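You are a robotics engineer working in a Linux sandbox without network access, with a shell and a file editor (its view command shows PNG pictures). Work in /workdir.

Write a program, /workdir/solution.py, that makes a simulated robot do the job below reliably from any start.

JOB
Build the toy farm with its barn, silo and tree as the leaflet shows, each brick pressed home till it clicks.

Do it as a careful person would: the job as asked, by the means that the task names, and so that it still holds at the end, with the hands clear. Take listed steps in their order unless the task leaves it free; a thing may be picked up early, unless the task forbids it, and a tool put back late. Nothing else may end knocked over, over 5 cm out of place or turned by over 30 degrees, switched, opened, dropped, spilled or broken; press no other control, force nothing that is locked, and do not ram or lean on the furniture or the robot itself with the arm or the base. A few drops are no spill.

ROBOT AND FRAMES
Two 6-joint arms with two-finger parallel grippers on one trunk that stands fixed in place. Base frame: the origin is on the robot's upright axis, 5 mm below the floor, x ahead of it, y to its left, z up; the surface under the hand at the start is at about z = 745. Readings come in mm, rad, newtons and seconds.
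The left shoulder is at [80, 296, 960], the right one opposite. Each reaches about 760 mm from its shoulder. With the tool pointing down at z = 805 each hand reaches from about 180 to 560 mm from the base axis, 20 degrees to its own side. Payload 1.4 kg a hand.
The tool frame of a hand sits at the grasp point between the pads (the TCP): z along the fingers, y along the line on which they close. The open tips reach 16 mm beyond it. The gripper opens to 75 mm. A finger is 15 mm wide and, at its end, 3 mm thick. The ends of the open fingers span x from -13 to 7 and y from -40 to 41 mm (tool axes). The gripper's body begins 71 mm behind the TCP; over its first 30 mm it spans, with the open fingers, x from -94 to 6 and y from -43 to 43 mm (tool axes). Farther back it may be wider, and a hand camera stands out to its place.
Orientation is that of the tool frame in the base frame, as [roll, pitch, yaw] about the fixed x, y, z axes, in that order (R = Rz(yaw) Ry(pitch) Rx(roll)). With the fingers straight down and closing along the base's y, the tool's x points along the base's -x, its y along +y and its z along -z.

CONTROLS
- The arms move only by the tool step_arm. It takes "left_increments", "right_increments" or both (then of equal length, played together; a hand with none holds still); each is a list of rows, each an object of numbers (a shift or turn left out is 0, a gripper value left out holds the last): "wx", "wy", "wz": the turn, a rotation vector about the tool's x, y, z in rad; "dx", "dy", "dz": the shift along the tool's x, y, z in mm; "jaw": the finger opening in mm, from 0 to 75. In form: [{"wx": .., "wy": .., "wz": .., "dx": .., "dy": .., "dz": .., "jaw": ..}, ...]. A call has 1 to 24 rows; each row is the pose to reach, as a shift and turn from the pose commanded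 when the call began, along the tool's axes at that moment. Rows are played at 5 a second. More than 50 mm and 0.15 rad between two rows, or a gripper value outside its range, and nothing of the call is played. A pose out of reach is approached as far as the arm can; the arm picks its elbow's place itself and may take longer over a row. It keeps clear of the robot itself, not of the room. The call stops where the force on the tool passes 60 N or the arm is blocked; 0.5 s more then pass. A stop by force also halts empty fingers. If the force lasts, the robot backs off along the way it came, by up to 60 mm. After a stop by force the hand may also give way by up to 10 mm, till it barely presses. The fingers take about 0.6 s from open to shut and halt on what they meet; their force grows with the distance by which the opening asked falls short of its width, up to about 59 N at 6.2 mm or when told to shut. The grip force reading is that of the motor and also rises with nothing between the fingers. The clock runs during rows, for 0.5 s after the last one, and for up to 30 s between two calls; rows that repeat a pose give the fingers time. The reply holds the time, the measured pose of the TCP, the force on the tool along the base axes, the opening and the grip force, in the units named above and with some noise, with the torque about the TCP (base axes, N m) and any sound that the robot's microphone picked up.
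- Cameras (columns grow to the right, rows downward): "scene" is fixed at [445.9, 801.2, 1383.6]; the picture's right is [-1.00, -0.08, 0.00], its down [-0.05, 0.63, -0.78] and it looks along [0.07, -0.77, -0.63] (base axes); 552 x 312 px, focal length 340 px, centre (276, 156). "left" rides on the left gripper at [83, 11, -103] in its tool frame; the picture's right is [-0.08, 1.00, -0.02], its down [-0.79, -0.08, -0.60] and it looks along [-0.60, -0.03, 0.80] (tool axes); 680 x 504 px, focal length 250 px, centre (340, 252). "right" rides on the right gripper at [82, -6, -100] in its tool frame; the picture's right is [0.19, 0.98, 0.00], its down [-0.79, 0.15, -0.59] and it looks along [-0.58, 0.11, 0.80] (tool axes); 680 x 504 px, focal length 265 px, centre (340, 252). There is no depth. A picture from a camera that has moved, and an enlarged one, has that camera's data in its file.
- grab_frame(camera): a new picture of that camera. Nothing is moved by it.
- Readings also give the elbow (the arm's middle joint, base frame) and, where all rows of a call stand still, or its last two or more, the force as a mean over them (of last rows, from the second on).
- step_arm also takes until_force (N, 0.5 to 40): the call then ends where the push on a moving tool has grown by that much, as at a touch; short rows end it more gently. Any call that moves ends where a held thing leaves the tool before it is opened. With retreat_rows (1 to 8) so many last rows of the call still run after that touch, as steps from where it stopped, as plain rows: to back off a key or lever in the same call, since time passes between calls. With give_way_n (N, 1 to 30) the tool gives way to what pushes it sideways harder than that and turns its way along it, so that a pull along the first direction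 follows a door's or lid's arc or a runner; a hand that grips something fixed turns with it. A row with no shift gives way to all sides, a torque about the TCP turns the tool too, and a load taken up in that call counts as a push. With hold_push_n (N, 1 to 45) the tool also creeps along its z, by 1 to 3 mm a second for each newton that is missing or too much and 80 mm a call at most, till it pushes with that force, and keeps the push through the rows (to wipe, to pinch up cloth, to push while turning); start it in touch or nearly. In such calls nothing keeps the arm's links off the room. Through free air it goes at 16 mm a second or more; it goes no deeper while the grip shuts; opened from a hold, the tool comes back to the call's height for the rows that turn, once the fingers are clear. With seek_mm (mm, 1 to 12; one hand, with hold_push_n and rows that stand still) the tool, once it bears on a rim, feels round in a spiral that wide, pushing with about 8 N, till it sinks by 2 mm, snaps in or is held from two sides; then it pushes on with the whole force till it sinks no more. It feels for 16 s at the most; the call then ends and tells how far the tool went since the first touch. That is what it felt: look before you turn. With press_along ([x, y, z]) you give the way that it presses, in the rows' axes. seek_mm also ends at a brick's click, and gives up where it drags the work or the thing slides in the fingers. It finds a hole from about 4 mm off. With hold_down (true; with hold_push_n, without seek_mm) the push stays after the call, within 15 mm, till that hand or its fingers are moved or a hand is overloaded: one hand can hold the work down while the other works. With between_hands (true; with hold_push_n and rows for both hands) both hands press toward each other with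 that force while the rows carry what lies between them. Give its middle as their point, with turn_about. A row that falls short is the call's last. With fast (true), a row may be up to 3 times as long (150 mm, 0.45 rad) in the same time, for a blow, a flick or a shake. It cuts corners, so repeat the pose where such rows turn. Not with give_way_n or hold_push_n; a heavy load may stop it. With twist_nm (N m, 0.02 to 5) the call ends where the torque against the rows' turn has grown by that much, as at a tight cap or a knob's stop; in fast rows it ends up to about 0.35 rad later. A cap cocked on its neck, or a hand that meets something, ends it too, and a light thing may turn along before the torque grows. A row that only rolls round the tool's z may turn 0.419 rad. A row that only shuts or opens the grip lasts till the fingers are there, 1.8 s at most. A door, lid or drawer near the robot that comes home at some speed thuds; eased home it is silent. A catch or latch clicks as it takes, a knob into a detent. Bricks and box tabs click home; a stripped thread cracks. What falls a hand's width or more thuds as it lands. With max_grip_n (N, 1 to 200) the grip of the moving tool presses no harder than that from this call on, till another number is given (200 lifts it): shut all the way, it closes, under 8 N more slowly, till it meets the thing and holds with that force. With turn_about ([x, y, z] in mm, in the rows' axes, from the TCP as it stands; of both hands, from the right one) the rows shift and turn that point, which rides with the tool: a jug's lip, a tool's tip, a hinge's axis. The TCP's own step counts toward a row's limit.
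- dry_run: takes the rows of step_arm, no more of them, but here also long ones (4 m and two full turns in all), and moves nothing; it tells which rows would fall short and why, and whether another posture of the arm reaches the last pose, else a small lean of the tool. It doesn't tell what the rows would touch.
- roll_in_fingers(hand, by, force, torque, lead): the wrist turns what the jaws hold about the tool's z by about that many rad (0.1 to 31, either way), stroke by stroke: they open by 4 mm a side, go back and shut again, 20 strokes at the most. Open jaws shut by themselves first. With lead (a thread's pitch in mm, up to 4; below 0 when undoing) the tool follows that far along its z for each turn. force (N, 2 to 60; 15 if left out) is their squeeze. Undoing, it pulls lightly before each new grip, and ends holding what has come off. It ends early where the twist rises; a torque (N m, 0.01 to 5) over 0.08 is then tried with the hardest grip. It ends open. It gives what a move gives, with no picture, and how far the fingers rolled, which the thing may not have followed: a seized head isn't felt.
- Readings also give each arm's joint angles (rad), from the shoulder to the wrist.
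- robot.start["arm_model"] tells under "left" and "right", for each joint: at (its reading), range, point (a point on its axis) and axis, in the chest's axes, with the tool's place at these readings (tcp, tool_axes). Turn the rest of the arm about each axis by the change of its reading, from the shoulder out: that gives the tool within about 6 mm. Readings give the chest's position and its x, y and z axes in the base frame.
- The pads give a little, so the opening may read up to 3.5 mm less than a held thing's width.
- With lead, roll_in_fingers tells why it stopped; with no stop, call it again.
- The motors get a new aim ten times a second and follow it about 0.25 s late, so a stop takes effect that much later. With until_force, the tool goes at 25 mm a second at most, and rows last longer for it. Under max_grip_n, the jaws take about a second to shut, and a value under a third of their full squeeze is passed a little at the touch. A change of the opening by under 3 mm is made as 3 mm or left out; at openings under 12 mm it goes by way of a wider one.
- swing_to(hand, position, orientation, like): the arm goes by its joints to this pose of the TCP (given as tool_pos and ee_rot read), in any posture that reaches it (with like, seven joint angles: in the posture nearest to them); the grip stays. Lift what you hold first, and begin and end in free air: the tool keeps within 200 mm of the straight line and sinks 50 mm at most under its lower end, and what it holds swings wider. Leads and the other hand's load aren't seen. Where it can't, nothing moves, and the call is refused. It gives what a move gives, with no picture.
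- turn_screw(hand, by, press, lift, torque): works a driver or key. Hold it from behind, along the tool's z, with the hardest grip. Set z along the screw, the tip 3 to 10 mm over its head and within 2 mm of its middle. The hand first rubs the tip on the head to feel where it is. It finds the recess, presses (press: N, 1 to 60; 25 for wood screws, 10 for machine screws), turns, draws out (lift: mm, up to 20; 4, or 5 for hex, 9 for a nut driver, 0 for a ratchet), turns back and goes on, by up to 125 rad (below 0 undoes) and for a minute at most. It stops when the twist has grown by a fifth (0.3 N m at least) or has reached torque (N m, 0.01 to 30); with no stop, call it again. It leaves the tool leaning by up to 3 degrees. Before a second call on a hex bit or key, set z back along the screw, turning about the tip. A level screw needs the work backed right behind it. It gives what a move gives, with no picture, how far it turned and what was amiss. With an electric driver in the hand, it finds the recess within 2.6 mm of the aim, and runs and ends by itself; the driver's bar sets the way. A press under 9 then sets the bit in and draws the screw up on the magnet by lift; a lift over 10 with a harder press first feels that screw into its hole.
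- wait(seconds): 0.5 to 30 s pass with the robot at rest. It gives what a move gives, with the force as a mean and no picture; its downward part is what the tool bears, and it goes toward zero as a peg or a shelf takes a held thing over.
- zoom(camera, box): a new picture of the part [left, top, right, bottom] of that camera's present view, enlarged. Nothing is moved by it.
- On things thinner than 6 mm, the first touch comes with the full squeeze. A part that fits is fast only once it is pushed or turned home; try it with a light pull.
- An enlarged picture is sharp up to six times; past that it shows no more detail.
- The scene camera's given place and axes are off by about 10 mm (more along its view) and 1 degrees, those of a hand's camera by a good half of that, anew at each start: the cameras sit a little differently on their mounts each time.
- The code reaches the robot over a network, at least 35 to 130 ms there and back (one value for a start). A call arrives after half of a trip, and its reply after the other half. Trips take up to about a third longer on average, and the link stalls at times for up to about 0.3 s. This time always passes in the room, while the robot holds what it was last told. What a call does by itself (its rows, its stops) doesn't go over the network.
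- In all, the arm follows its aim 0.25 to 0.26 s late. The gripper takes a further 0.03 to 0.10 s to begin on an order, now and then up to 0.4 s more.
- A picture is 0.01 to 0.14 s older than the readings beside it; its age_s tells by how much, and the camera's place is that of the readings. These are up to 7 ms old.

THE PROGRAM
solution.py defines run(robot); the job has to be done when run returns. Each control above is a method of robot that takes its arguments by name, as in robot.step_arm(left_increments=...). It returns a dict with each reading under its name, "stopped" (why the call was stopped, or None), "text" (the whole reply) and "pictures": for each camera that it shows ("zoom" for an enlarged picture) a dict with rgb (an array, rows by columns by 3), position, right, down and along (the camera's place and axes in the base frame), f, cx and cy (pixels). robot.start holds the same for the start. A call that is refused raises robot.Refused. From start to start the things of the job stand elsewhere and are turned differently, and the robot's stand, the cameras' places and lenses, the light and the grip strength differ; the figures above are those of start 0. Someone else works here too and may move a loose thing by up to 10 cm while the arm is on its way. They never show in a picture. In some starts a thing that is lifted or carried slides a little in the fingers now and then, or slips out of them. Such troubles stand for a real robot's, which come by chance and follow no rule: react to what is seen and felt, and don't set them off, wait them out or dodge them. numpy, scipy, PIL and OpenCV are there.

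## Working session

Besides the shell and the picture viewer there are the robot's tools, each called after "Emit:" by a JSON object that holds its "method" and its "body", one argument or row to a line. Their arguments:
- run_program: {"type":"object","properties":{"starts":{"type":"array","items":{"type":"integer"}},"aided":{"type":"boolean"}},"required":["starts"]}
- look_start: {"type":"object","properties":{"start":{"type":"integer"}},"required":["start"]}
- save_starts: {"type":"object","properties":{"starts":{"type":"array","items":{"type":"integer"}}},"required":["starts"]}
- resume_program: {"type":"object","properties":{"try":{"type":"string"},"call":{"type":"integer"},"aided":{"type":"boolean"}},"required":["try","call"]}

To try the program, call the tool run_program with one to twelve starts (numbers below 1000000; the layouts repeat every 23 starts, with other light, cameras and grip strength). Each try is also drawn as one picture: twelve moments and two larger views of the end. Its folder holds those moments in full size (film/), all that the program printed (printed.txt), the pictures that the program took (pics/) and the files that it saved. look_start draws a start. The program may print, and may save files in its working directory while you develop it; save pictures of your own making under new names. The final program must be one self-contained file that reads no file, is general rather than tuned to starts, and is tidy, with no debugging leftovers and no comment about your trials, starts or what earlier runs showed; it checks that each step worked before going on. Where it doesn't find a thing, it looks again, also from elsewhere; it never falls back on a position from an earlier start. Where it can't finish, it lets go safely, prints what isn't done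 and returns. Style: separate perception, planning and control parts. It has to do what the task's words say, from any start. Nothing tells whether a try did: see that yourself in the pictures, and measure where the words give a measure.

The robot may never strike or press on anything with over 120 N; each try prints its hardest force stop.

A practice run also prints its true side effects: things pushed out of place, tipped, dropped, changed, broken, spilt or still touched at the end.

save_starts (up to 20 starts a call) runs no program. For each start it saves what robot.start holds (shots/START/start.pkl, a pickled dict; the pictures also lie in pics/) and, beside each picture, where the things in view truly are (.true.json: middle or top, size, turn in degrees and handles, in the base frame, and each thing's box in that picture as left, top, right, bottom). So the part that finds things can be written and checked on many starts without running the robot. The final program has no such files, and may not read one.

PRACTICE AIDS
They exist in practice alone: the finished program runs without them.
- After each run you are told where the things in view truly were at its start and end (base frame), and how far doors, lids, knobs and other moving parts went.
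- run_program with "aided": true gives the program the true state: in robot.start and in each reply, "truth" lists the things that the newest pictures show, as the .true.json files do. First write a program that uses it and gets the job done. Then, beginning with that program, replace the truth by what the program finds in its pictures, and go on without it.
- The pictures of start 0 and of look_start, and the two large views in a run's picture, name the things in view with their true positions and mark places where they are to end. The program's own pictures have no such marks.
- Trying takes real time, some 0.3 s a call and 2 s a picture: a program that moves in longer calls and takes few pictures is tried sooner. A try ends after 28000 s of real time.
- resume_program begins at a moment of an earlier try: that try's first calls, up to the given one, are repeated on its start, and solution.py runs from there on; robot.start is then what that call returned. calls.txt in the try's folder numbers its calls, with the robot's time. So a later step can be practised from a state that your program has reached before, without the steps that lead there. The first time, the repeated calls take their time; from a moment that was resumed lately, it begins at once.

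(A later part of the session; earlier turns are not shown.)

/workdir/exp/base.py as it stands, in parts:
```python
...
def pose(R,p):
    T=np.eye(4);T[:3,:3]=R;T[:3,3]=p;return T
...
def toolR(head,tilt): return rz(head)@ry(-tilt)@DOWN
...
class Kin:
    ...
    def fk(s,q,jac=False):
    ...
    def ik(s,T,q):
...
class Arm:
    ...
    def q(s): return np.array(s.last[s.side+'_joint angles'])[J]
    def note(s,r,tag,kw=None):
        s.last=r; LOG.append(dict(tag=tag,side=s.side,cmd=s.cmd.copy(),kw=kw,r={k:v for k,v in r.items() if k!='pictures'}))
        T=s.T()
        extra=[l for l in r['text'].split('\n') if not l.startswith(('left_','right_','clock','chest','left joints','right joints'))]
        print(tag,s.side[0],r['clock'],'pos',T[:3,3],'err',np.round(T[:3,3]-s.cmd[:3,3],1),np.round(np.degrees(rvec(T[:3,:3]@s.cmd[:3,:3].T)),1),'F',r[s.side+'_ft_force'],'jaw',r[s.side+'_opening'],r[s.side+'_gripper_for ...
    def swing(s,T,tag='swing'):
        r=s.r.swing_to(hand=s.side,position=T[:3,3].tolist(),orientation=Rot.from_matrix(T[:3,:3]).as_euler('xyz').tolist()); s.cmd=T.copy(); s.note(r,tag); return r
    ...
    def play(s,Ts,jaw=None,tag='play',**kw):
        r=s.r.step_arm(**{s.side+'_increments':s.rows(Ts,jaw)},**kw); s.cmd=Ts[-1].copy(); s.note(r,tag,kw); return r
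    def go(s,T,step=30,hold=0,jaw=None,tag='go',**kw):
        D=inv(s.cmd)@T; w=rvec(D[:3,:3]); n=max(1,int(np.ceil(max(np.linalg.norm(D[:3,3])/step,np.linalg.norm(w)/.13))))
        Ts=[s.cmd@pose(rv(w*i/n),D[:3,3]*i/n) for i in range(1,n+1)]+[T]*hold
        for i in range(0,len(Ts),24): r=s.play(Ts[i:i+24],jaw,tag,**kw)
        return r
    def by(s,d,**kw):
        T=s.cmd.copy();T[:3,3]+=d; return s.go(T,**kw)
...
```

```bash
cd /workdir && cat src/30_vision.py src/35_find.py
```

```text
# ======================================================================================
# Perception: pictures, and fitting models to their edges
# ======================================================================================

# The grip frame has the tool's axes and lies midway between the ends of the fingers.
TIP_REACH = 16.0
FINGER_FRONT = 5.5
FINGER_SPLAY = 0.024
# Along a finger: the distance from its end, its width along -x, and its thickness.
FINGER_PROFILE = np.array([[0, 11.1, 2.8], [15, 26.1, 5.2], [25, 33.1, 6.6], [35, 43, 13], [50, 58, 23], [65, 95, 36]])


def finger_sections(opening, side):
    """The four corners of each cross-section of one finger, in the grip frame."""
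    return np.array([[[FINGER_FRONT - a * width, side * (opening / 2 + FINGER_SPLAY * back + b * thickness), -back]
                      for a, b in ((0, 0), (0, 1), (1, 1), (1, 0))]
                     for back, width, thickness in FINGER_PROFILE])


def sample(image, pixels, smooth=cv2.INTER_LINEAR):
    """An image's values at an array of pixel positions; 0 outside of it."""
    flat = pixels.reshape(-1, 2)
    grid = np.resize(flat, (len(flat) // 512 + 1, 512, 2)).astype(np.float32)
    values = cv2.remap(image, grid, None, smooth).reshape(-1, *image.shape[2:])
    return values[:len(flat)].reshape(pixels.shape[:-1] + image.shape[2:])


class View:
    """A picture with its camera's pose, its gradients, and the part that the hand leaves clear."""

    def __init__(self, picture, camera):
        self.camera, self.focal = camera, picture["f"]
        self.centre = np.array([picture["cx"], picture["cy"]]) - 0.5
        self.image = cv2.GaussianBlur(picture["rgb"].astype(np.float32), (0, 0), 0.8)
        self.across = cv2.Scharr(self.image, -1, 1, 0, scale=1 / 32)
        self.down = cv2.Scharr(self.image, -1, 0, 1, scale=1 / 32)
        self.clear = np.zeros(self.image.shape[:2], np.uint8)
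        self.clear[3:-3, 3:-3] = 1

        def total(channels):
            return cv2.transform(channels, np.ones((1, 3)))

        xx, yy, xy = total(self.across ** 2), total(self.down ** 2), total(self.across * self.down)
        grain = np.sqrt(np.percentile((xx + yy)[::4, ::4], 30))
        floor = (0.3 + grain + 0.002 * cv2.blur(total(self.image), (9, 9))) ** 2
        # Two channels for the direction of an edge (at twice its angle), two for the way it gets brighter.
        strength = xx + yy + floor
        root = np.sqrt(2.4 * strength)
        self.field = cv2.merge([(xx - yy) / strength, 2 * xy / strength,
                                total(self.across) / root, total(self.down) / root])

    @property
    def eye(self):
        return self.camera[:3, 3]

    def project(self, points):
        local = apply(inverse(self.camera), points)
        return local[..., :2] / np.maximum(local[..., 2:], 1.0) * self.focal + self.centre

    def on_level(self, pixels, level):
        rays = np.c_[(pixels - self.centre) / self.focal, np.ones(len(pixels))] @ self.camera[:3, :3].T
        return self.eye + rays * ((level - self.eye[2]) / np.minimum(rays[:, 2:], -0.2))

    def pixels_per_mm(self, point):
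        return self.focal / max(apply(inverse(self.camera), point)[2], 30.0)

    def sees(self, points):
        return sample(self.clear, self.project(points), cv2.INTER_NEAREST) > 0

    def cover(self, corners, margin=1.5):
        """Leaves out what lies behind a convex body."""
        outline = cv2.convexHull(self.project(corners).clip(-8000, 8000).round().astype(np.int32))
        cv2.fillConvexPoly(self.clear, outline, 0)
        cv2.polylines(self.clear, [outline], True, 0, max(3, round(2 * margin * self.focal / 140)))

    def cover_hand(self, grip, opening):
        for side in (-1, 1):
            sections = apply(grip, finger_sections(opening, side))
            for lower, upper in zip(sections, sections[1:]):
                self.cover(np.vstack([lower, upper]))
        self.cover(apply(grip, list(itertools.product((-94, 8), (-60, 60), (-62, -130)))))

    def colour_at(self, points):
        return np.median(sample(self.image, self.project(points)), 0)

    def trace(self, edges, place):
        """Those edge samples that are in view, with their pixels and their normals in the picture."""
        edges = edges[self.sees(apply(place, edges[:, :3]))]
        pixels = self.project(apply(place, edges[:, :3]))
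        along = unit(self.project(apply(place, edges[:, :3] + 0.1 * edges[:, 3:6])) - pixels)
        return edges, pixels, np.c_[-along[:, 1], along[:, 0]]

    def agreement(self, edges, pixels, normals, field=None):
        """For each sample, from -1 to 1, how well the picture shows such an edge at the pixels."""
        x, y, sign = normals[:, 0], normals[:, 1], edges[:, 6]
        plain = sign == 0
        wanted = np.c_[(x * x - y * y) * plain, 2 * x * y * plain, x * sign, y * sign].astype(np.float32)
        return np.einsum("...ij,ij->...i", sample(self.field if field is None else field, pixels), wanted)

    def edge_offsets(self, edges, pixels, normals, reach):
        """How far along its normal each sample's edge lies, and whether there is one."""
        steps = np.linspace(-reach, reach, int(np.clip(2 * reach, 4, 14)) * 2 + 1)
        line = pixels[:, None] + normals[:, None] * steps[:, None]
        aside = np.c_[normals[:, 1], -normals[:, 0]][:, None]
        slope = sum(sample(gradient, line + k * aside, cv2.INTER_CUBIC) * normals[:, axis, None, None]
                    for axis, gradient in enumerate((self.across, self.down)) for k in (-1, 1))
        sign = edges[:, 6:]
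        response = np.where(sign == 0, norm(slope), (slope.sum(2) * sign).clip(0) * 0.7) / 2
        before, middle, after = response[:, :-2], response[:, 1:-1], response[:, 2:]
        peaks = (middle > before) & (middle >= after)
        merit = peaks * np.sqrt(middle) * np.exp(-(steps[1:-1] / reach) ** 2)
        best = np.arange(len(edges)), merit.argmax(1)
        fine = (before - after)[best] / np.minimum(2 * (before + after - 2 * middle)[best], -1e-6)
        weight = peaks[best] * middle[best] ** 2 / (middle[best] ** 2 + 2.0)
        return steps[1:-1][best[1]] + fine.clip(-1, 1) * (steps[1] - steps[0]), weight


@dataclass
class Fit:
    """A model's pose in a view, how well its outline and studs agree, and the share of it in view."""
    place: np.ndarray
    outline: float = 0.0
    studs: float = 0.0
    share: float = 0.0

    @property
    def score(self):
        return (self.outline + self.studs) / 2


def edges_from(view, model, place):
    return model.edges_seen(apply(inverse(place), view.eye))


def rate(view, edges, place):
    seen, pixels, normals = view.trace(edges, place)
    if len(seen) < 12:
        return Fit(place)
    agreement, plain = view.agreement(seen, pixels, normals), seen[:, 6] == 0
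    outline, studs = (agreement[part].mean() if part.sum() > 5 else agreement.mean() for part in (plain, ~plain))
    return Fit(place, outline, studs, len(seen) / len(edges))


def slide_to_edges(view, edges, place, reach):
    """Shifts a model across the picture, by up to `reach` mm, to where it agrees best."""
    edges, pixels, normals = view.trace(edges[::len(edges) // 500 * 2 + 1], place)
    if len(edges) < 12:
        return place, 0.0
    scale = view.pixels_per_mm(apply(place, edges[:, :3].mean(0)))
    stride = max(1.0, 0.4 * scale)
    count = int(reach * scale / stride) + 1
    shifts = np.mgrid[-count:count + 1, -count:count + 1].reshape(2, -1).T * stride
    field = view.field if stride < 1.5 else cv2.GaussianBlur(view.field, (0, 0), stride / 2)
    merit = view.agreement(edges, pixels + shifts[:, None], normals, field).mean(1)
    return shifted(place, view.camera[:3, :2] @ shifts[merit.argmax()] / scale), merit.max()


def fit_edges(view, edges, place, spread, reaches=(1.5, 1.0, 0.7, 0.5), expected=None):
    """Moves a model onto the picture's edges. `spread` is how far its pose may be from the expected one."""
    expected = place if expected is None else expected
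    for reach in reaches:
        seen, pixels, normals = view.trace(edges, place)
        if len(seen) < 12:
            return Fit(place)
        points = seen[:, :3]
        scale = view.pixels_per_mm(apply(place, points.mean(0)))
        window = max(reach * scale, 1.0 + 1.5 * reach)
        offsets, weight = view.edge_offsets(seen, pixels, normals, window)
        nudges = np.diag([0.01] * 3 + [1e-4] * 3)
        slopes = np.stack([((view.project(apply(place @ twist_pose(nudge), points)) - pixels) * normals).sum(1)
                           / nudge.sum() for nudge in nudges], 1)
        noise = 0.4 + 0.08 * scale
        firmness = np.diag(1 / np.asarray(spread, float) ** 2)
        pull = -firmness @ pose_twist(inverse(expected) @ place)
        change = np.zeros(6)
        for tolerance in (window, window / 2, window / 3, window / 4):
            trust = weight / (1 + ((offsets - slopes @ change) / tolerance) ** 2) ** 2 / noise ** 2
            change = np.linalg.solve(slopes.T * trust @ slopes + firmness, slopes.T * trust @ offsets + pull)
        place = place @ twist_pose(change)
    return rate(view, edges, place)


def finger_edges(opening):
    """The outline of the finger ends as the hand's camera sees it."""
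    lines = []
    for side in (-1, 1):
        tip, low, high = finger_sections(opening, side)[:3]
        lines += [(tip[1], low[1]), (low[1], high[1]), (tip[0], tip[1]), (tip[0], tip[3]),
                  (tip[3], low[3]), (low[3], high[3])]
    shares = np.linspace(0.1, 0.9, 9)[:, None]
    return np.vstack([np.c_[a + shares * (b - a), np.tile(unit(b - a), (9, 1)), np.zeros(9)] for a, b in lines])


def find_fingers(view, opening):
    """The grip frame in a view whose camera pose is given in the tool's frame."""
    edges, nominal = finger_edges(opening), pose(None, UP * TIP_REACH)
    sight = unit(nominal[:3, 3] - view.eye)
    tries = [slide_to_edges(view, edges, shifted(nominal, sight * depth), 16) for depth in range(-18, 19, 3)]
    start = max(tries, key=lambda result: result[1])[0]
    return fit_edges(view, edges, start, [20] * 3 + [0.4 * DEG] * 3, expected=nominal)


# ======================================================================================
# Perception: finding the pieces and the base plate
# ======================================================================================

ON_TABLE = np.array([20, 20, 5, 0.6 * DEG, 0.6 * DEG, 0.5])
FREE = np.array([20, 20, 20, 0.1, 0.1, 0.5])
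MAP_GRAIN = 0.5


@dataclass(eq=False)
class Piece:
    """A loose piece, where it was last seen, and how good that sighting was."""
    kind: str
    place: np.ndarray
    score: float = 0.0
    sharpness: float = 0.0

    @property
    def shape(self):
        return SHAPES[self.kind]

    @property
    def middle(self):
        return apply(self.place, UP * self.shape.height / 2)


def level_map(view, level):
    """The picture laid out flat at a height: the image, where it is valid, and its corner's place."""
    height, width = view.clear.shape
    border = np.array(list(itertools.product(np.linspace(0, width, 5), np.linspace(0, height, 5))))
    reach = 1.9 * (view.eye[2] - level)
    outline = view.on_level(border, level)[:, :2].clip(view.eye[:2] - reach, view.eye[:2] + reach)
    corner = outline.min(0)
    size = tuple((np.ptp(outline, axis=0) / MAP_GRAIN).astype(int) + 40)
    lens = np.array([[view.focal, 0, view.centre[0]], [0, view.focal, view.centre[1]], [0, 0, 1]])
    warp = lens @ (inverse(view.camera) @ flat_pose(*corner, level))[:3, [0, 1, 3]] * [MAP_GRAIN, MAP_GRAIN, 1]
    flags = cv2.INTER_LINEAR | cv2.WARP_INVERSE_MAP
    image = cv2.warpPerspective(view.image, warp, size, flags=flags, borderMode=cv2.BORDER_REPLICATE)
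    return image, cv2.warpPerspective(view.clear, warp, size, flags=flags), corner


def find_studs(view, level, least=0.3):
    """The pixels of the bright rings that the tops of studs at about this height make."""
    image, valid, corner = level_map(view, level)
    brightness = cv2.GaussianBlur(np.log(cv2.transform(image, np.ones((1, 3))) + 40), (0, 0), 0.6)
    down, across = np.gradient(brightness)
    scale = valid / (np.hypot(down, across) + 0.012)
    y, x = np.mgrid[-13:14, -13:14] * MAP_GRAIN
    r = np.hypot(x, y) + 1e-6
    ring = np.exp(-4 * (r - STUD_BORE) ** 2) / STUD_BORE - np.exp(-4 * (r - STUD_RADIUS) ** 2) / STUD_RADIUS
    ring /= np.abs(ring).sum()
    match = cv2.filter2D(across * scale, -1, ring * x / r) + cv2.filter2D(down * scale, -1, ring * y / r)
    rows, columns = np.nonzero((match > least) & (match == cv2.dilate(match, np.ones((21, 21)))))
    return view.project(np.c_[np.c_[columns, rows] * MAP_GRAIN + corner, np.full(len(rows), level)])


def stud_groups(points, pitches):
    """Splits studs into square lattices, the largest first: members, their cells, and the lattice's yaw."""
    apart = points[None, :, :2] - points[:, None, :2]
    linked = (norm(apart) > pitches[0]) & (norm(apart) < pitches[1])
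    angles = np.arctan2(apart[..., 1], apart[..., 0])
    votes = (np.exp(4j * angles) * linked).sum(1)
    groups, free = [], np.ones(len(points), bool)
    for seed in np.argsort(-np.abs(votes)):
        if not free[seed]:
            continue
        yaw = np.angle(votes[seed] + votes[linked[seed]].sum()) / 4
        cells, queue, free[seed] = {seed: np.zeros(2)}, [seed], False
        for stud in queue:
            for other in np.flatnonzero(linked[stud] & free & (np.abs(wrap(angles[stud] - yaw, np.pi / 2)) < 0.2)):
                cells[other], free[other] = cells[stud] + direction(angles[stud, other] - yaw)[:2].round(), False
                queue.append(other)
        if len(queue) > 1:
            groups.append((queue, np.array(list(cells.values()))))
    return sorted(groups, key=lambda group: -len(group[0]))


def lattice_frame(cells, points):
    """The level frame in which the points lie at their cells."""
    planned, seen = (cells * PITCH) @ [1, 1j], points[:, :2] @ [1, 1j]
    yaw = np.angle(((seen - seen.mean()) * np.conj(planned - planned.mean())).sum())
    origin = seen.mean() - planned.mean() * np.exp(1j * yaw)
    return flat_pose(origin.real, origin.imag, points[0, 2], yaw)


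def lattice_places(shape, cells, least):
    """Every pose in a lattice's frame that puts studs of the shape on at least so many of the cells."""
    for yaw in np.arange(0, shape.period - 0.1, np.pi / 2):
        studs = apply(flat_pose(0, 0, 0, yaw), shape.studs)[:, :2] / PITCH
        span = np.ptp(studs, axis=0).round()
        for first in itertools.product(*(np.arange(cells[:, k].min() - span[k], cells[:, k].max() + 1) for k in (0, 1))):
            count = ((cells >= first) & (cells <= first + span)).all(1).sum()
            if count >= least:
                yield count, flat_pose(*(first - studs.min(0)) * PITCH, -shape.top, yaw)


def top_colour(view, shape, place):
    """The colour of a piece's top and of the table around it."""
    around = direction(np.arange(24) * np.pi / 12)
    top = (shape.studs[:, None] + around * (STUD_RADIUS + STUD_BORE) / 2).reshape(-1, 3)
    top = top if len(top) else around * 10 + UP * shape.height
    table = apply(place, np.vstack([around * (shape.radius + gap) for gap in (12, 20, 28)]))
    table = table[view.sees(table)] if view.sees(table).any() else table
    return view.colour_at(apply(place, top)), view.colour_at(table)


def tile_places(view, table):
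    """Pale patches of a tile's size."""
    image, valid, corner = level_map(view, table + TILE.height)
    blue = cv2.GaussianBlur(np.log(image[::2, ::2, 2] + 10), (0, 0), 0.7)
    pale = blue - cv2.morphologyEx(blue, cv2.MORPH_OPEN, np.ones((45, 45)))
    mask = (pale > 0.2) & (pale > 0.6 * cv2.dilate(pale, np.ones((15, 15)))) & (valid[::2, ::2] > 0)
    mask = cv2.morphologyEx(mask.astype(np.uint8), cv2.MORPH_OPEN, np.ones((5, 5)))
    for patch in cv2.findContours(mask, cv2.RETR_LIST, cv2.CHAIN_APPROX_SIMPLE)[0]:
        middle, size, angle = cv2.minAreaRect(patch)
        size = np.array(size) * 2 * MAP_GRAIN
        if np.abs(np.sort(size) + 1 - 2 * TILE.half).max() < 7:
            yaw = angle * DEG + (size[0] > size[1]) * np.pi / 2
            yield flat_pose(*(np.array(middle) * 2 * MAP_GRAIN + corner), table, yaw)


def find_shapes(view, table):
    """The pieces that stand upright on the table, by their form alone."""
    pixels = find_studs(view, table + WALL.top)
    found = []
    for members, cells in stud_groups(view.on_level(pixels, table + WALL.top), (13.2, 18.5)):
        tries = []
        for shape in (WALL, SQUARE, BEAM, LOFT, SLOPE, ROUND):
            least = max(2, len(shape.studs) / 2, 0.74 * len(cells))
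            if least > len(shape.studs):
                continue
            lattice = lattice_frame(cells, view.on_level(pixels[members], table + shape.top))
            for _, seat in lattice_places(shape, cells, least):
                edges = edges_from(view, MODELS[shape], lattice @ seat)
                place, _ = slide_to_edges(view, edges, lattice @ seat, 0.5)
                tries.append((rate(view, edges, place).score, shape, edges, place))
        tries = sorted(tries, key=lambda entry: -entry[0])[:4]
        found += [(shape, fit_edges(view, edges, place, ON_TABLE)) for _, shape, edges, place in tries]
    for place in tile_places(view, table):
        edges = edges_from(view, MODELS[TILE], place)
        tries = [slide_to_edges(view, edges, place @ flat_pose(0, 0, 0, turn * DEG), 4) for turn in (-4, 0, 4)]
        found.append((TILE, fit_edges(view, edges, max(tries, key=lambda result: result[1])[0], ON_TABLE)))
    kept = []
    for shape, fit in sorted(found, key=lambda entry: -entry[1].score):
        if all(norm(fit.place[:2, 3] - other.place[:2, 3]) > shape.half.min() + rival.half.min() - 4
               for rival, other in kept):
            kept.append((shape, fit))
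    return kept


def find_base(view, model, guess):
    """The base plate with what is built on it, or None. The guess gives its level and settles ties."""
    level = guess[2, 3] + BASE.top
    pixels = find_studs(view, level, 0.36)
    best = None
    for members, cells in stud_groups(view.on_level(pixels, level), (13.8, 18.2))[:2]:
        if len(cells) < 6 or best:
            break
        start = lattice_frame(cells, view.on_level(pixels[members], level))
        spots = np.c_[cells * PITCH, np.zeros(len(cells))]

        def misfit(twist):
            missed = view.project(apply(start @ twist_pose(twist), spots)) - pixels[members]
            return np.r_[missed.ravel(), twist / [50, 50, 15, 0.02, 0.02, 1]]

        lattice = start @ twist_pose(least_squares(misfit, np.zeros(6), loss="soft_l1", x_scale=FREE).x)
        eye = apply(inverse(lattice), view.eye)
        rays = apply(inverse(lattice), view.on_level(pixels, level)) - eye
        cells = (eye - rays * eye[2] / rays[:, 2:])[:, :2] / PITCH
        cells = cells[norm(cells - cells.round()) < 0.1].round()
        if len(cells) < 6:
            continue
        places = sorted(lattice_places(BASE, cells, 0.7 * len(cells)), key=lambda entry: -entry[0])
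        tries = []
        for count, seat in places:
            for yaw in (0, np.pi) * int(count >= places[0][0] - 1):
                place = lattice @ seat @ flat_pose(0, 0, 0, yaw)
                studs = BASE.studs[view.sees(apply(place, BASE.studs))]
                missing = (~model.hides(studs, apply(inverse(place), view.eye), studs=False)).sum() - count
                same_way = abs(wrap(yaw_of(place) - yaw_of(guess))) < np.pi / 2
                favour = same_way * (0.5 + (norm(place[:2, 3] - guess[:2, 3]) < 8))
                tries.append((count - 0.5 * max(missing, 0) + 2 * favour, favour, place))
        tries = sorted(tries, key=lambda entry: -entry[0])[:4]
        fits = []
        for merit, favour, place in tries:
            if merit > tries[0][0] - 4 and (favour or len(model.parts) > 1):
                edges = edges_from(view, model, place)
                fits.append((rate(view, edges, place).score + 0.02 * favour, edges, place))
        if fits:
            fit = fit_edges(view, *max(fits, key=lambda entry: entry[0])[1:], FREE, (0.9, 0.6, 0.5))
            best = fit if fit.studs > 0.45 and fit.outline > 0.2 else None
    return best
```

```bash
cd /workdir && cat exp/base.py exp/e4.py dev/lib.py dev/m.py
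```

```text
import numpy as np, cv2, time, pickle
from scipy.spatial.transform import Rotation as Rot
def pose(R,p):
    T=np.eye(4);T[:3,:3]=R;T[:3,3]=p;return T
def rv(v): return Rot.from_rotvec(v).as_matrix()
def rvec(R): return Rot.from_matrix(R).as_rotvec()
def rz(a): return rv([0,0,a])
def ry(a): return rv([0,a,0])
inv=np.linalg.inv
DOWN=np.diag([-1.,1,-1])
def toolR(head,tilt): return rz(head)@ry(-tilt)@DOWN
J=[0,1,3,4,5,6]
class Kin:
    def __init__(s,start,side):
        m=start['arm_model'][side]; C=np.array(start['chest axes']).T; c=np.array(start['chest position'])
        s.q0=np.array(m['at'])[J]; s.rng=np.array(m['range'])[J]
        s.pt=np.array(m['point'])[J]@C.T+c; s.ax=np.array(m['axis'])[J]@C.T; s.ax/=np.linalg.norm(s.ax,axis=1)[:,None]
        s.T0=pose(Rot.from_matrix(C@np.array(m['tool_axes']).T).as_matrix(),C@np.array(m['tcp'])+c)
    def fk(s,q,jac=False):
        T=np.eye(4);A=[];P=[]
        for i in range(6):
            A.append(T[:3,:3]@s.ax[i]);P.append(T[:3,:3]@s.pt[i]+T[:3,3])
            R=rv(s.ax[i]*(q[i]-s.q0[i])); T=T@pose(R,s.pt[i]-R@s.pt[i])
        T=T@s.T0
        if not jac: return T
        A=np.array(A);P=np.array(P)
        return T,np.vstack([np.cross(A,T[:3,3]-P).T,A.T])
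    def ik(s,T,q):
        q=np.array(q,float)
        for _ in range(60):
            F,Jm=s.fk(q,True)
            e=np.r_[T[:3,3]-F[:3,3],200*rvec(T[:3,:3]@F[:3,:3].T)]
            if np.linalg.norm(e)<1e-3: break
            Jm[3:]*=200
            d=np.linalg.solve(Jm.T@Jm+np.eye(6)*4,Jm.T@e); d*=min(1,.3/np.abs(d).max())
            q=np.clip(q+d,s.rng[:,0],s.rng[:,1])
        return q,np.linalg.norm(e)
LOG=[]
class Arm:
    def __init__(s,robot,side):
        s.r=robot;s.side=side;s.k=Kin(robot.start,side) if 'arm_model' in robot.start else None;s.last=robot.start;s.cmd=s.T()
    def T(s): return pose(Rot.from_euler('xyz',s.last[s.side+'_ee_rot']).as_matrix(),s.last[s.side+'_tool_pos'])
    def q(s): return np.array(s.last[s.side+'_joint angles'])[J]
    def note(s,r,tag,kw=None):
        s.last=r; LOG.append(dict(tag=tag,side=s.side,cmd=s.cmd.copy(),kw=kw,r={k:v for k,v in r.items() if k!='pictures'}))
        T=s.T()
        extra=[l for l in r['text'].split('\n') if not l.startswith(('left_','right_','clock','chest','left joints','right joints'))]
        print(tag,s.side[0],r['clock'],'pos',T[:3,3],'err',np.round(T[:3,3]-s.cmd[:3,3],1),np.round(np.degrees(rvec(T[:3,:3]@s.cmd[:3,:3].T)),1),'F',r[s.side+'_ft_force'],'jaw',r[s.side+'_opening'],r[s.side+'_gripper_force'],r['stopped'] or '',extra or '')
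    def swing(s,T,tag='swing'):
        r=s.r.swing_to(hand=s.side,position=T[:3,3].tolist(),orientation=Rot.from_matrix(T[:3,:3]).as_euler('xyz').tolist()); s.cmd=T.copy(); s.note(r,tag); return r
    def rows(s,Ts,jaw=None):
        out=[]
        for T in Ts:
            D=inv(s.cmd)@T; row=dict(zip(('wx','wy','wz','dx','dy','dz'),map(float,np.r_[rvec(D[:3,:3]),D[:3,3]])))
            if jaw is not None: row['jaw']=jaw
            out.append(row)
        return out
    def play(s,Ts,jaw=None,tag='play',**kw):
        r=s.r.step_arm(**{s.side+'_increments':s.rows(Ts,jaw)},**kw); s.cmd=Ts[-1].copy(); s.note(r,tag,kw); return r
    def go(s,T,step=30,hold=0,jaw=None,tag='go',**kw):
        D=inv(s.cmd)@T; w=rvec(D[:3,:3]); n=max(1,int(np.ceil(max(np.linalg.norm(D[:3,3])/step,np.linalg.norm(w)/.13))))
        Ts=[s.cmd@pose(rv(w*i/n),D[:3,3]*i/n) for i in range(1,n+1)]+[T]*hold
        for i in range(0,len(Ts),24): r=s.play(Ts[i:i+24],jaw,tag,**kw)
        return r
    def by(s,d,**kw):
        T=s.cmd.copy();T[:3,3]+=d; return s.go(T,**kw)
    def pic(s,box=None,cam=None,tag='pic'):
        cam=cam or s.side
        r=s.r.zoom(camera=cam,box=[float(b) for b in box]) if box is not None else s.r.grab_frame(camera=cam)
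        p=list(r['pictures'].values())[0]; LOG.append(dict(tag=tag,side=cam,pic=p,truth=r.get('truth'),T=s.T(),q=s.q())); return p
def proj(p,X):
    Q=(np.array(X)-p['position'])@np.stack([p['right'],p['down'],p['along']],1)
    return Q[...,:2]/Q[...,2:]*p['f']+[p['cx'],p['cy']]
def boxat(c,z,W=680,H=504):
    w,h=W/z/2,H/z/2; x=np.clip(c[0],w,W-w);y=np.clip(c[1],h,H-h); return [x-w,y-h,x+w,y+h]
def run(robot):
    np.set_printoptions(suppress=True,linewidth=200,precision=2)
    try: main(robot)
    finally: pickle.dump(LOG,open('log.pkl','wb'))
def main(robot):
    import builtins
    global print
    P=builtins.print
    print=lambda *a,**k:None
    L=Arm(robot,'left');k=L.k
    b=robot.start['truth']; zt=b[0]['foot_top_z'][0]
    T=pose(toolR(0,np.radians(12)),[470,380,zt+90])
    L.go(T,jaw=30,hold=1); qc,_=k.ik(T,L.q())
    def off(): return (k.ik(L.T(),L.q())[0]-qc)*1000
    def seq(ds): L.play([k.fk(qc+d) for d in ds]); return off()
    A=np.ones(6)*.04
    up=lambda s: seq([s*A,s*A,s*A*.6,s*A*.3,A*0,A*0])
    a,c=up(1),up(-1); d=(a-c)/2000; mid=(a+c)/2
    P('fric',d*1000,'bias',mid)
    for name,amps,rep in (('1row',np.linspace(2,.5,10),1),('2row',np.linspace(1.6,.7,6),2),('1row3',np.linspace(3,.5,12),1),('2row4',np.linspace(1.3,.9,4),2)):
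        ds=[d*x*(-1)**i for i,x in enumerate(amps) for _ in range(rep)]+[d*0]
        o=[]
        for s in(1,-1):
            up(s); o.append(seq(ds)-mid); o.append(L.T()[:3,3])
        P(name,o[0],o[2],'dpos',o[1]-o[3])
    t=L.last['clock'];L.by([0,0,10]);L.swing(T); P('swing',off()-mid,L.last['clock']-t); a,c=up(1),up(-1); P('bias after',(a+c)/2)
    np.set_printoptions(precision=1)
    for dz in (-70,-10,-10,-10,-10,(0,8,0),(0,-16,0),(8,8,0),(-16,0,0),(8,0,0)):
        r=L.by([0,0,dz] if np.isscalar(dz) else dz,step=10,hold=3); qc,_=k.ik(L.cmd,L.q()); Jm=k.fk(L.q(),True)[1]
        tau=Jm.T@np.r_[np.array(r['left_mean force'])/1000,r['left_ft_torque']]
        P(dz,L.T()[:3,3]-[470,380,zt],r['left_mean force'],'dq',off()-mid,'tau',tau.round(2).tolist())
    L.by([0,0,100])
import glob,pickle,json,time,sys,os
_src=''.join(open(f).read() for f in sorted(glob.glob('/workdir/src/*.py')))
open('/tmp/all_src.py','w').write(_src)
def DBG(*a,**k): pass
def SHOW(*a,**k): pass
exec(compile(_src,'/tmp/all_src.py','exec'))
np.set_printoptions(suppress=True,linewidth=200,precision=2)
def camT(p): return pose(Rotation.from_matrix(np.stack([p['right'],p['down'],p['along']],1)).as_matrix(),p['position'])
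def draw(im,view,edges,place,col=(0,255,0),s=1):
    e,px,n=view.trace(edges,place)
    for q in px: cv2.circle(im,tuple(np.round(((q+.5)*s-.5)*16).astype(int)),14 if s>1 else 9,col,-1,cv2.LINE_AA,4)
def grid(ims,cols):
    ims=list(ims)
    while len(ims)%cols: ims.append(ims[0]*0)
    return np.vstack([np.hstack(ims[i:i+cols]) for i in range(0,len(ims),cols)])
def truth(s):
    th={}
    for c in ('scene','left','right'):
        for t in json.load(open(f'/workdir/shots/{s if s<40 else s%23}/pics/000_{c}.true.json'))['things']: th[(t['name'],tuple(t['centre']))]=t
    return list(th.values())
import sys,cv2,numpy as np
# m.py out cols scale files...
out,cols,sc=sys.argv[1],int(sys.argv[2]),float(sys.argv[3])
ims=[]
for f in sys.argv[4:]:
    im=cv2.imread(f); im=cv2.resize(im,(int(680*sc),int(504*sc)),interpolation=cv2.INTER_AREA); cv2.putText(im,f.split('/')[-1][:-4],(3,14),0,.45,(0,255,255),1); ims.append(im)
while len(ims)%cols: ims.append(ims[0]*0)
cv2.imwrite(out,np.vstack([np.hstack(ims[i:i+cols]) for i in range(0,len(ims),cols)]))
```

View /workdir/start0/pics/000_scene.png

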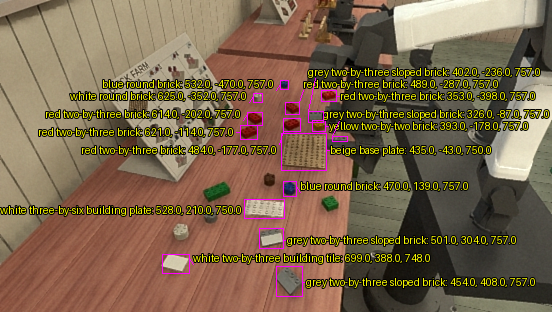

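```bash
cd /workdir && cat exp/e2.py exp/e3.py; ls runs runs/006_start18 runs/006_start18/pics view; python -c "
import json;d=json.load(open('shots/0/pics/000_scene.true.json'));print(d.keys());[print(t) for t in d['things'][:4]]"; nproc; free -g
```

```text
def main(robot):
    L=Arm(robot,'left');R=Arm(robot,'right')
    R0=toolR(-.457,0); E=R0.T@rv(np.radians([1.5,1.3,-3.6]))@R0
    def TP(h,t,p): return pose(toolR(h,np.radians(t))@E.T,np.array(p)-[1,2,1])
    def settle(T,n=2):
        for i in range(n):
            L.go(T@inv(L.T())@L.cmd,tag='fix')
    zt=732.5
    def hand(z=2.5):
        p=robot.start['pictures']['left']; L.pic(boxat(proj(p,robot.start['left_tool_pos'])+[0,-30],z))
    h=np.radians(-1)
    L.go(TP(h,0,[327,508,zt+70]),jaw=70); hand()
    T=TP(h,0,[327,508,zt+23]); L.go(T,step=15); settle(T); hand()
    L.go(L.cmd,jaw=0); hand()
    L.by([0,0,70]); hand(); hand(5)
    h=np.radians(17); P=np.array([412,127,0])+rz(h)@[-64,24,0]
    L.go(TP(h,0,P+[0,0,zt+90])); 
    T=TP(h,0,P+[0,0,zt+23+6.4+10]);L.go(T,step=15); settle(T); hand()
    r=L.play([L.cmd]*6,hold_push_n=25,seek_mm=4); hand()
    print(r['text'])
    L.cmd=L.T(); L.play([L.cmd]*2,tag='still'); hand()
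    L.go(L.cmd,jaw=60); hand()
    L.by([0,0,60]); hand()
    # drag
    P=np.array([412,127,0])+rz(h)@[32,0,0]
    L.go(TP(h,0,P+[0,0,zt+80]),jaw=61)
    T=TP(h,0,P+[0,0,zt+35]);L.go(T,step=15); settle(T); hand()
    r=L.play([L.cmd]*6,hold_push_n=4); hand(); L.cmd=L.T()
    L.by([40,-80,0],step=8,hold_push_n=4); hand(); L.cmd=L.T()
    L.go(pose(rz(-.7)@L.cmd[:3,:3],L.cmd[:3,3]),hold_push_n=4); hand(); L.cmd=L.T()
    L.by([0,0,100]); L.pic()
def main(robot):
    import builtins
    t0=time.time()
    L=Arm(robot,'left');R=Arm(robot,'right')
    global print
    print=lambda *a,**k:None
    zt=742
    b=[t for t in robot.start['truth'] if 'base' in t['name']][0]; P=np.array(b['centre'])
    for A,s in((L,1),(R,-1)):
        for x,t,z in((280,3,200),(420,5,200),(530,27,240)):
            A.go(pose(toolR(0,np.radians(t)),[x,s*280,zt+z]),step=45,hold=1)
            A.pic([0,0,370,274],tag='survey');A.pic([310,0,680,274],tag='survey')
        if s*P[1]>0:
            h=np.arctan2(P[1]-s*300,P[0]-60);d=np.hypot(P[1]-s*300,P[0]-60)
            for dh,t,z,back in((0,15,110,0),(-.8,5,100,20),(.8,5,100,20),(0,30,170,60)):
                p=P+[0,0,z]-rz(h)@[back+max(0,d-480),0,0]+rz(h+dh)@[20,0,0]
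                A.go(pose(toolR(h+dh,np.radians(t)),p),step=45,hold=1); A.pic(tag='plate')
            A.go(pose(toolR(-s*.3,np.radians(55)),[560,s*120,zt+230]),step=45,hold=1)
            A.pic([110,0,570,341],tag='leaflet')
        A.go(pose(toolR(0,0),[300,s*330,zt+200]),step=45)
    builtins.print(t0,time.time()-t0)
runs:
002_start1
004_start5
005_start18
006_start18
007_start0
007_start1
007_start17
007_start20
007_start22
007_start25
007_start3
007_start35
008_start18
008_start41

runs/006_start18:
calls.txt
film
film.png
log.pkl
pics
printed.txt
solution.py

runs/006_start18/pics:
000_left.json
000_left.png
000_right.json
000_right.png
000_scene.json
000_scene.png
002_zoom.json
002_zoom.png
007_zoom.json
007_zoom.png
009_zoom.json
009_zoom.png
011_zoom.json
011_zoom.png
012_zoom.json
012_zoom.png
018_zoom.json
018_zoom.png
021_zoom.json
021_zoom.png
023_zoom.json
023_zoom.png
025_zoom.json
025_zoom.png
027_zoom.json
027_zoom.png
033_zoom.json
033_zoom.png
035_zoom.json
035_zoom.png
038_zoom.json
038_zoom.png
040_zoom.json
040_zoom.png
042_left.json
042_left.png

view:
a.png
lay.png
mos.png
rect.png
scene_0.png
scene_12.png
scene_18.png
scene_6.png
dict_keys(['time_s', 'things'])
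{'name': 'beige base plate', 'centre': [435.0, -43.0, 750.0], 'size': [160.0, 128.0, 11.0], 'yaw': -92.0, 'tilt': 0, 'foot_top_z': [745.0, 755.0], 'box': [281, 133, 326, 170]}
{'name': 'red two-by-three brick', 'centre': [489.0, -287.0, 757.0], 'size': [48.0, 32.0, 23.0], 'yaw': -50.0, 'tilt': 0, 'foot_top_z': [745.0, 768.0], 'box': [285, 102, 299, 114]}
{'name': 'red two-by-three brick', 'centre': [353.0, -398.0, 757.0], 'size': [48.0, 32.0, 23.0], 'yaw': -148.0, 'tilt': 0, 'foot_top_z': [745.0, 768.0], 'box': [321, 90, 336, 101]}
{'name': 'yellow two-by-two brick', 'centre': [393.0, -178.0, 757.0], 'size': [32.0, 32.0, 23.0], 'yaw': 121.0, 'tilt': 0, 'foot_top_z': [745.0, 768.0], 'box': [312, 120, 325, 131]}
2
               total        used        free      shared  buff/cache   available
Mem:               3           0           3           0           0           3
Swap:              0           0           0
```

```bash
cd /workdir && python dev/m.py view/a.png 3 0.8 runs/006_start18/pics/{002,009,012,018,021,025}_zoom.png; sed -n 1,40p runs/006_start18/printed.txt | cut -c1-260
```

```text
go l 2.8 pos [325.9 504.6 804.4] err [-0.1 -1.4  2.9] [0.2 0.5 0.3] F [-3.9, -3.1, 0.6] jaw 70.0 0.1  
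go l 4.3 pos [330.3 508.3 759.3] err [4.3 2.3 4.8] [ 0.6 -0.2  0.3] F [-0.8, -0.3, 1.6] jaw 70.0 0.1  
fix l 5.1 pos [325.3 505.1 753.3] err [3.6 1.4 3.6] [ 0.8 -0.4  0.2] F [0.6, 0.2, 0.9] jaw 70.0 0.0  
fix l 5.9 pos [322.6 503.3 752.8] err [ 0.2 -1.3  1.8] [ 0.5 -0.1  0.2] F [-1.8, -1.4, 0.3] jaw 70.0 0.0  
go l 7.5 pos [322.4 503.7 752.9] err [ 0.  -0.9  1.9] [ 0.2 -0.   0.3] F [-1.9, -1.5, 1.3] jaw 47.3 59.1  
go l 8.7 pos [318.7 502.9 814.3] err [-3.7 -1.7 -6.7] [-0.4  0.9  0.2] F [-0.8, -0.7, -1.9] jaw 47.3 59.0  
go l 12.0 pos [343.2 130.2 822.8] err [0.4 1.  1.3] [-0.4 -0.3 -0.1] F [-2.9, 2.9, 0.4] jaw 47.3 58.8  
go l 13.4 pos [345.6 127.4 776.5] err [ 2.8 -1.8  5.6] [-0.6 -0.5 -0.3] F [0.9, -0.2, 1.0] jaw 47.3 59.1  
fix l 14.2 pos [342.1 129.9 769.3] err [ 2.2 -1.2  4. ] [-0.7 -0.2 -0.3] F [0.4, 0.4, 0.8] jaw 47.3 58.7  
fix l 14.9 pos [341.6 129.6 769.4] err [ 1.  -0.9  2.5] [-0.7 -0.  -0.2] F [-1.7, 0.6, 0.3] jaw 47.3 58.8  
play l 32.8 pos [343.4 132.6 763.3] err [ 2.8  2.1 -3.6] [-3.8 -0.   0.8] F [-1.9, 0.3, 8.8] jaw 46.9 58.5  ['the left tool went since the first touch: [0.0, 0.3, -1.3]']
clock: 32.8
left_tool_pos: [343.4, 132.6, 763.3]
left_ee_rot: [-3.078, 0.008, -2.763]
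left_ft_force: [-1.9, 0.3, 8.8]
left_mean force: [-0.55, 1.02, 9.59]
left_ft_torque: [0.01, 0.18, 0.03]
left_opening: 46.9
left_gripper_force: 58.5
left_joint angles: [0.419, 0.583, 0.0, 2.005, 0.501, 1.532, 0.798]
left_elbow: [211.1, 233.0, 1180.1]
right_tool_pos: [269.4, -51.8, 997.6]
right_ee_rot: [3.135, 0.011, -3.141]
right_ft_force: [0.9, 0.3, 0.5]
right_mean force: [0.05, 0.06, 0.0]
right_ft_torque: [0.0, -0.01, 0.01]
right_opening: 75.1
right_gripper_force: 0.1
right_joint angles: [0.775, 0.311, 0.0, 1.393, 1.426, 1.573, 0.775]
right_elbow: [132.1, -229.0, 1211.0]
left joints allow a turn about the tool's z of: [2.967, -1.222]
the left tool went since the first touch: [0.0, 0.3, -1.3]
chest position: [-0.0, -0.1, 960.0]
chest axes: [[1.0, 0.0, 0.0001], [0.0, 1.0, 0.0001], [-0.0001, -0.0001, 1.0]]
still l 33.9 pos [343.4 132.6 763.2] err [ 0.   0.  -0.1] [0. 0. 0.] F [-1.0, -0.9, 10.1] jaw 46.9 58.9  
go l 34.9 pos [344.  140.  755.1] err [ 0.6  7.4 -8.2] [ 2.2 -0.7  0.2] F [-0.5, -1.2, 2.5] jaw 59.8 0.0  
go l 36.2 pos [336.9 144.7 799.2] err [ -6.5  12.1 -24.1] [ 3.5  0.9 -0.6] F [-2.1, 0.1, -0.9] jaw 59.8 0.0  
go l 37.6 pos [438.9 142.  797.4] err [ -2.7   7.6 -14.1] [ 3.3 -0.7 -0.5] F [-5.0, 2.8, 0.3] jaw 59.8 0.0  
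go l 38.8 pos [444.2 142.8 760.7] err [ 2.6  8.4 -5.8] [ 3.1 -1.1 -0.4] F [0.3, -0.1, 3.7] jaw 59.8 0.0  
fix l 39.6 pos [441.2 137.3 761.9] err [  2.   11.1 -10.9] [ 3.9 -1.1 -0.7] F [0.0, 0.5, 0.7] jaw 59.8 0.0  
```

View /workdir/view/a.png

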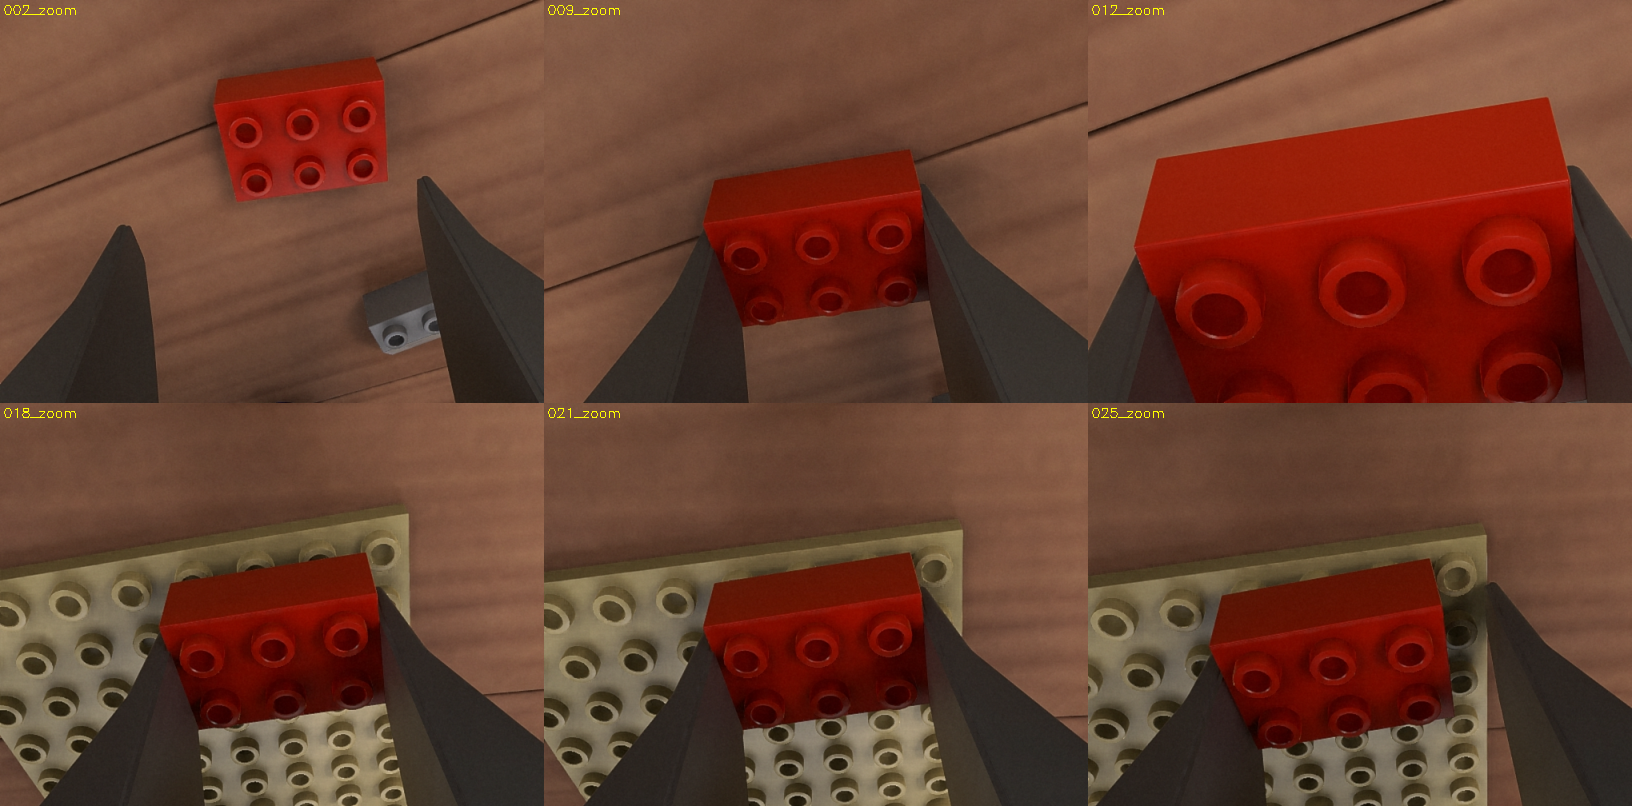

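```bash
cd /workdir && cat > exp/e5.py <<'EOF'
def main(robot):
    import builtins
    global print
    P=builtins.print
    print=lambda *a,**k:None
    L=Arm(robot,'left');k=L.k
    b=robot.start['truth']; zt=b[0]['foot_top_z'][0]
    T=pose(toolR(0,np.radians(8)),[470,380,zt+90])
    L.go(T,jaw=30,hold=1); qc,_=k.ik(T,L.q())
    def off(): return (k.ik(L.T(),L.q())[0]-qc)*1000
    def seq(ds,tag='seq'): L.play([k.fk(qc+d) for d in ds],tag=tag); return off()
    np.set_printoptions(precision=1)
    # hysteresis loop, all joints together, small steps
    for x in [40,0]+list(range(-4,-21,-4))+list(range(-16,45,4))+list(range(40,-21,-4)):
        seq([np.ones(6)*x/1000],'loop')
    for i in range(3):
        r=robot.wait(seconds=2); L.note(r,'wait'); P('wait',off())
    t=L.last['clock'];L.by([0,0,10]);t=L.last['clock'];L.swing(T); P('swing',off(),L.last['clock']-t)
    P('still',seq([np.zeros(6)]))
    for s in(1,-1): P('after',seq([s*np.ones(6)*a for a in(.04,.04,.02,0,0)]))
    t=L.last['clock'];L.swing(T); P('swing0',off(),L.last['clock']-t)
    for dz in (-70,-10,-10,-10,-10,(0,8,0),(0,-16,0),(8,8,0),(-16,0,0),(8,0,0)):
        r=L.by([0,0,dz] if np.isscalar(dz) else dz,step=10,hold=3,tag='press'); qc,_=k.ik(L.cmd,L.q()); Jm=k.fk(L.q(),True)[1]
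        tau=Jm.T@np.r_[np.array(r['left_mean force'])/1000,r['left_ft_torque']]
        P(dz,L.T()[:3,3]-[470,380,zt],r['left_mean force'],'dq',off(),'tau',tau.round(2).tolist())
    L.by([0,0,100])
    P(L.last['text'])
EOF
cat exp/base.py exp/e5.py > solution.py
```

```text
(no output)
```

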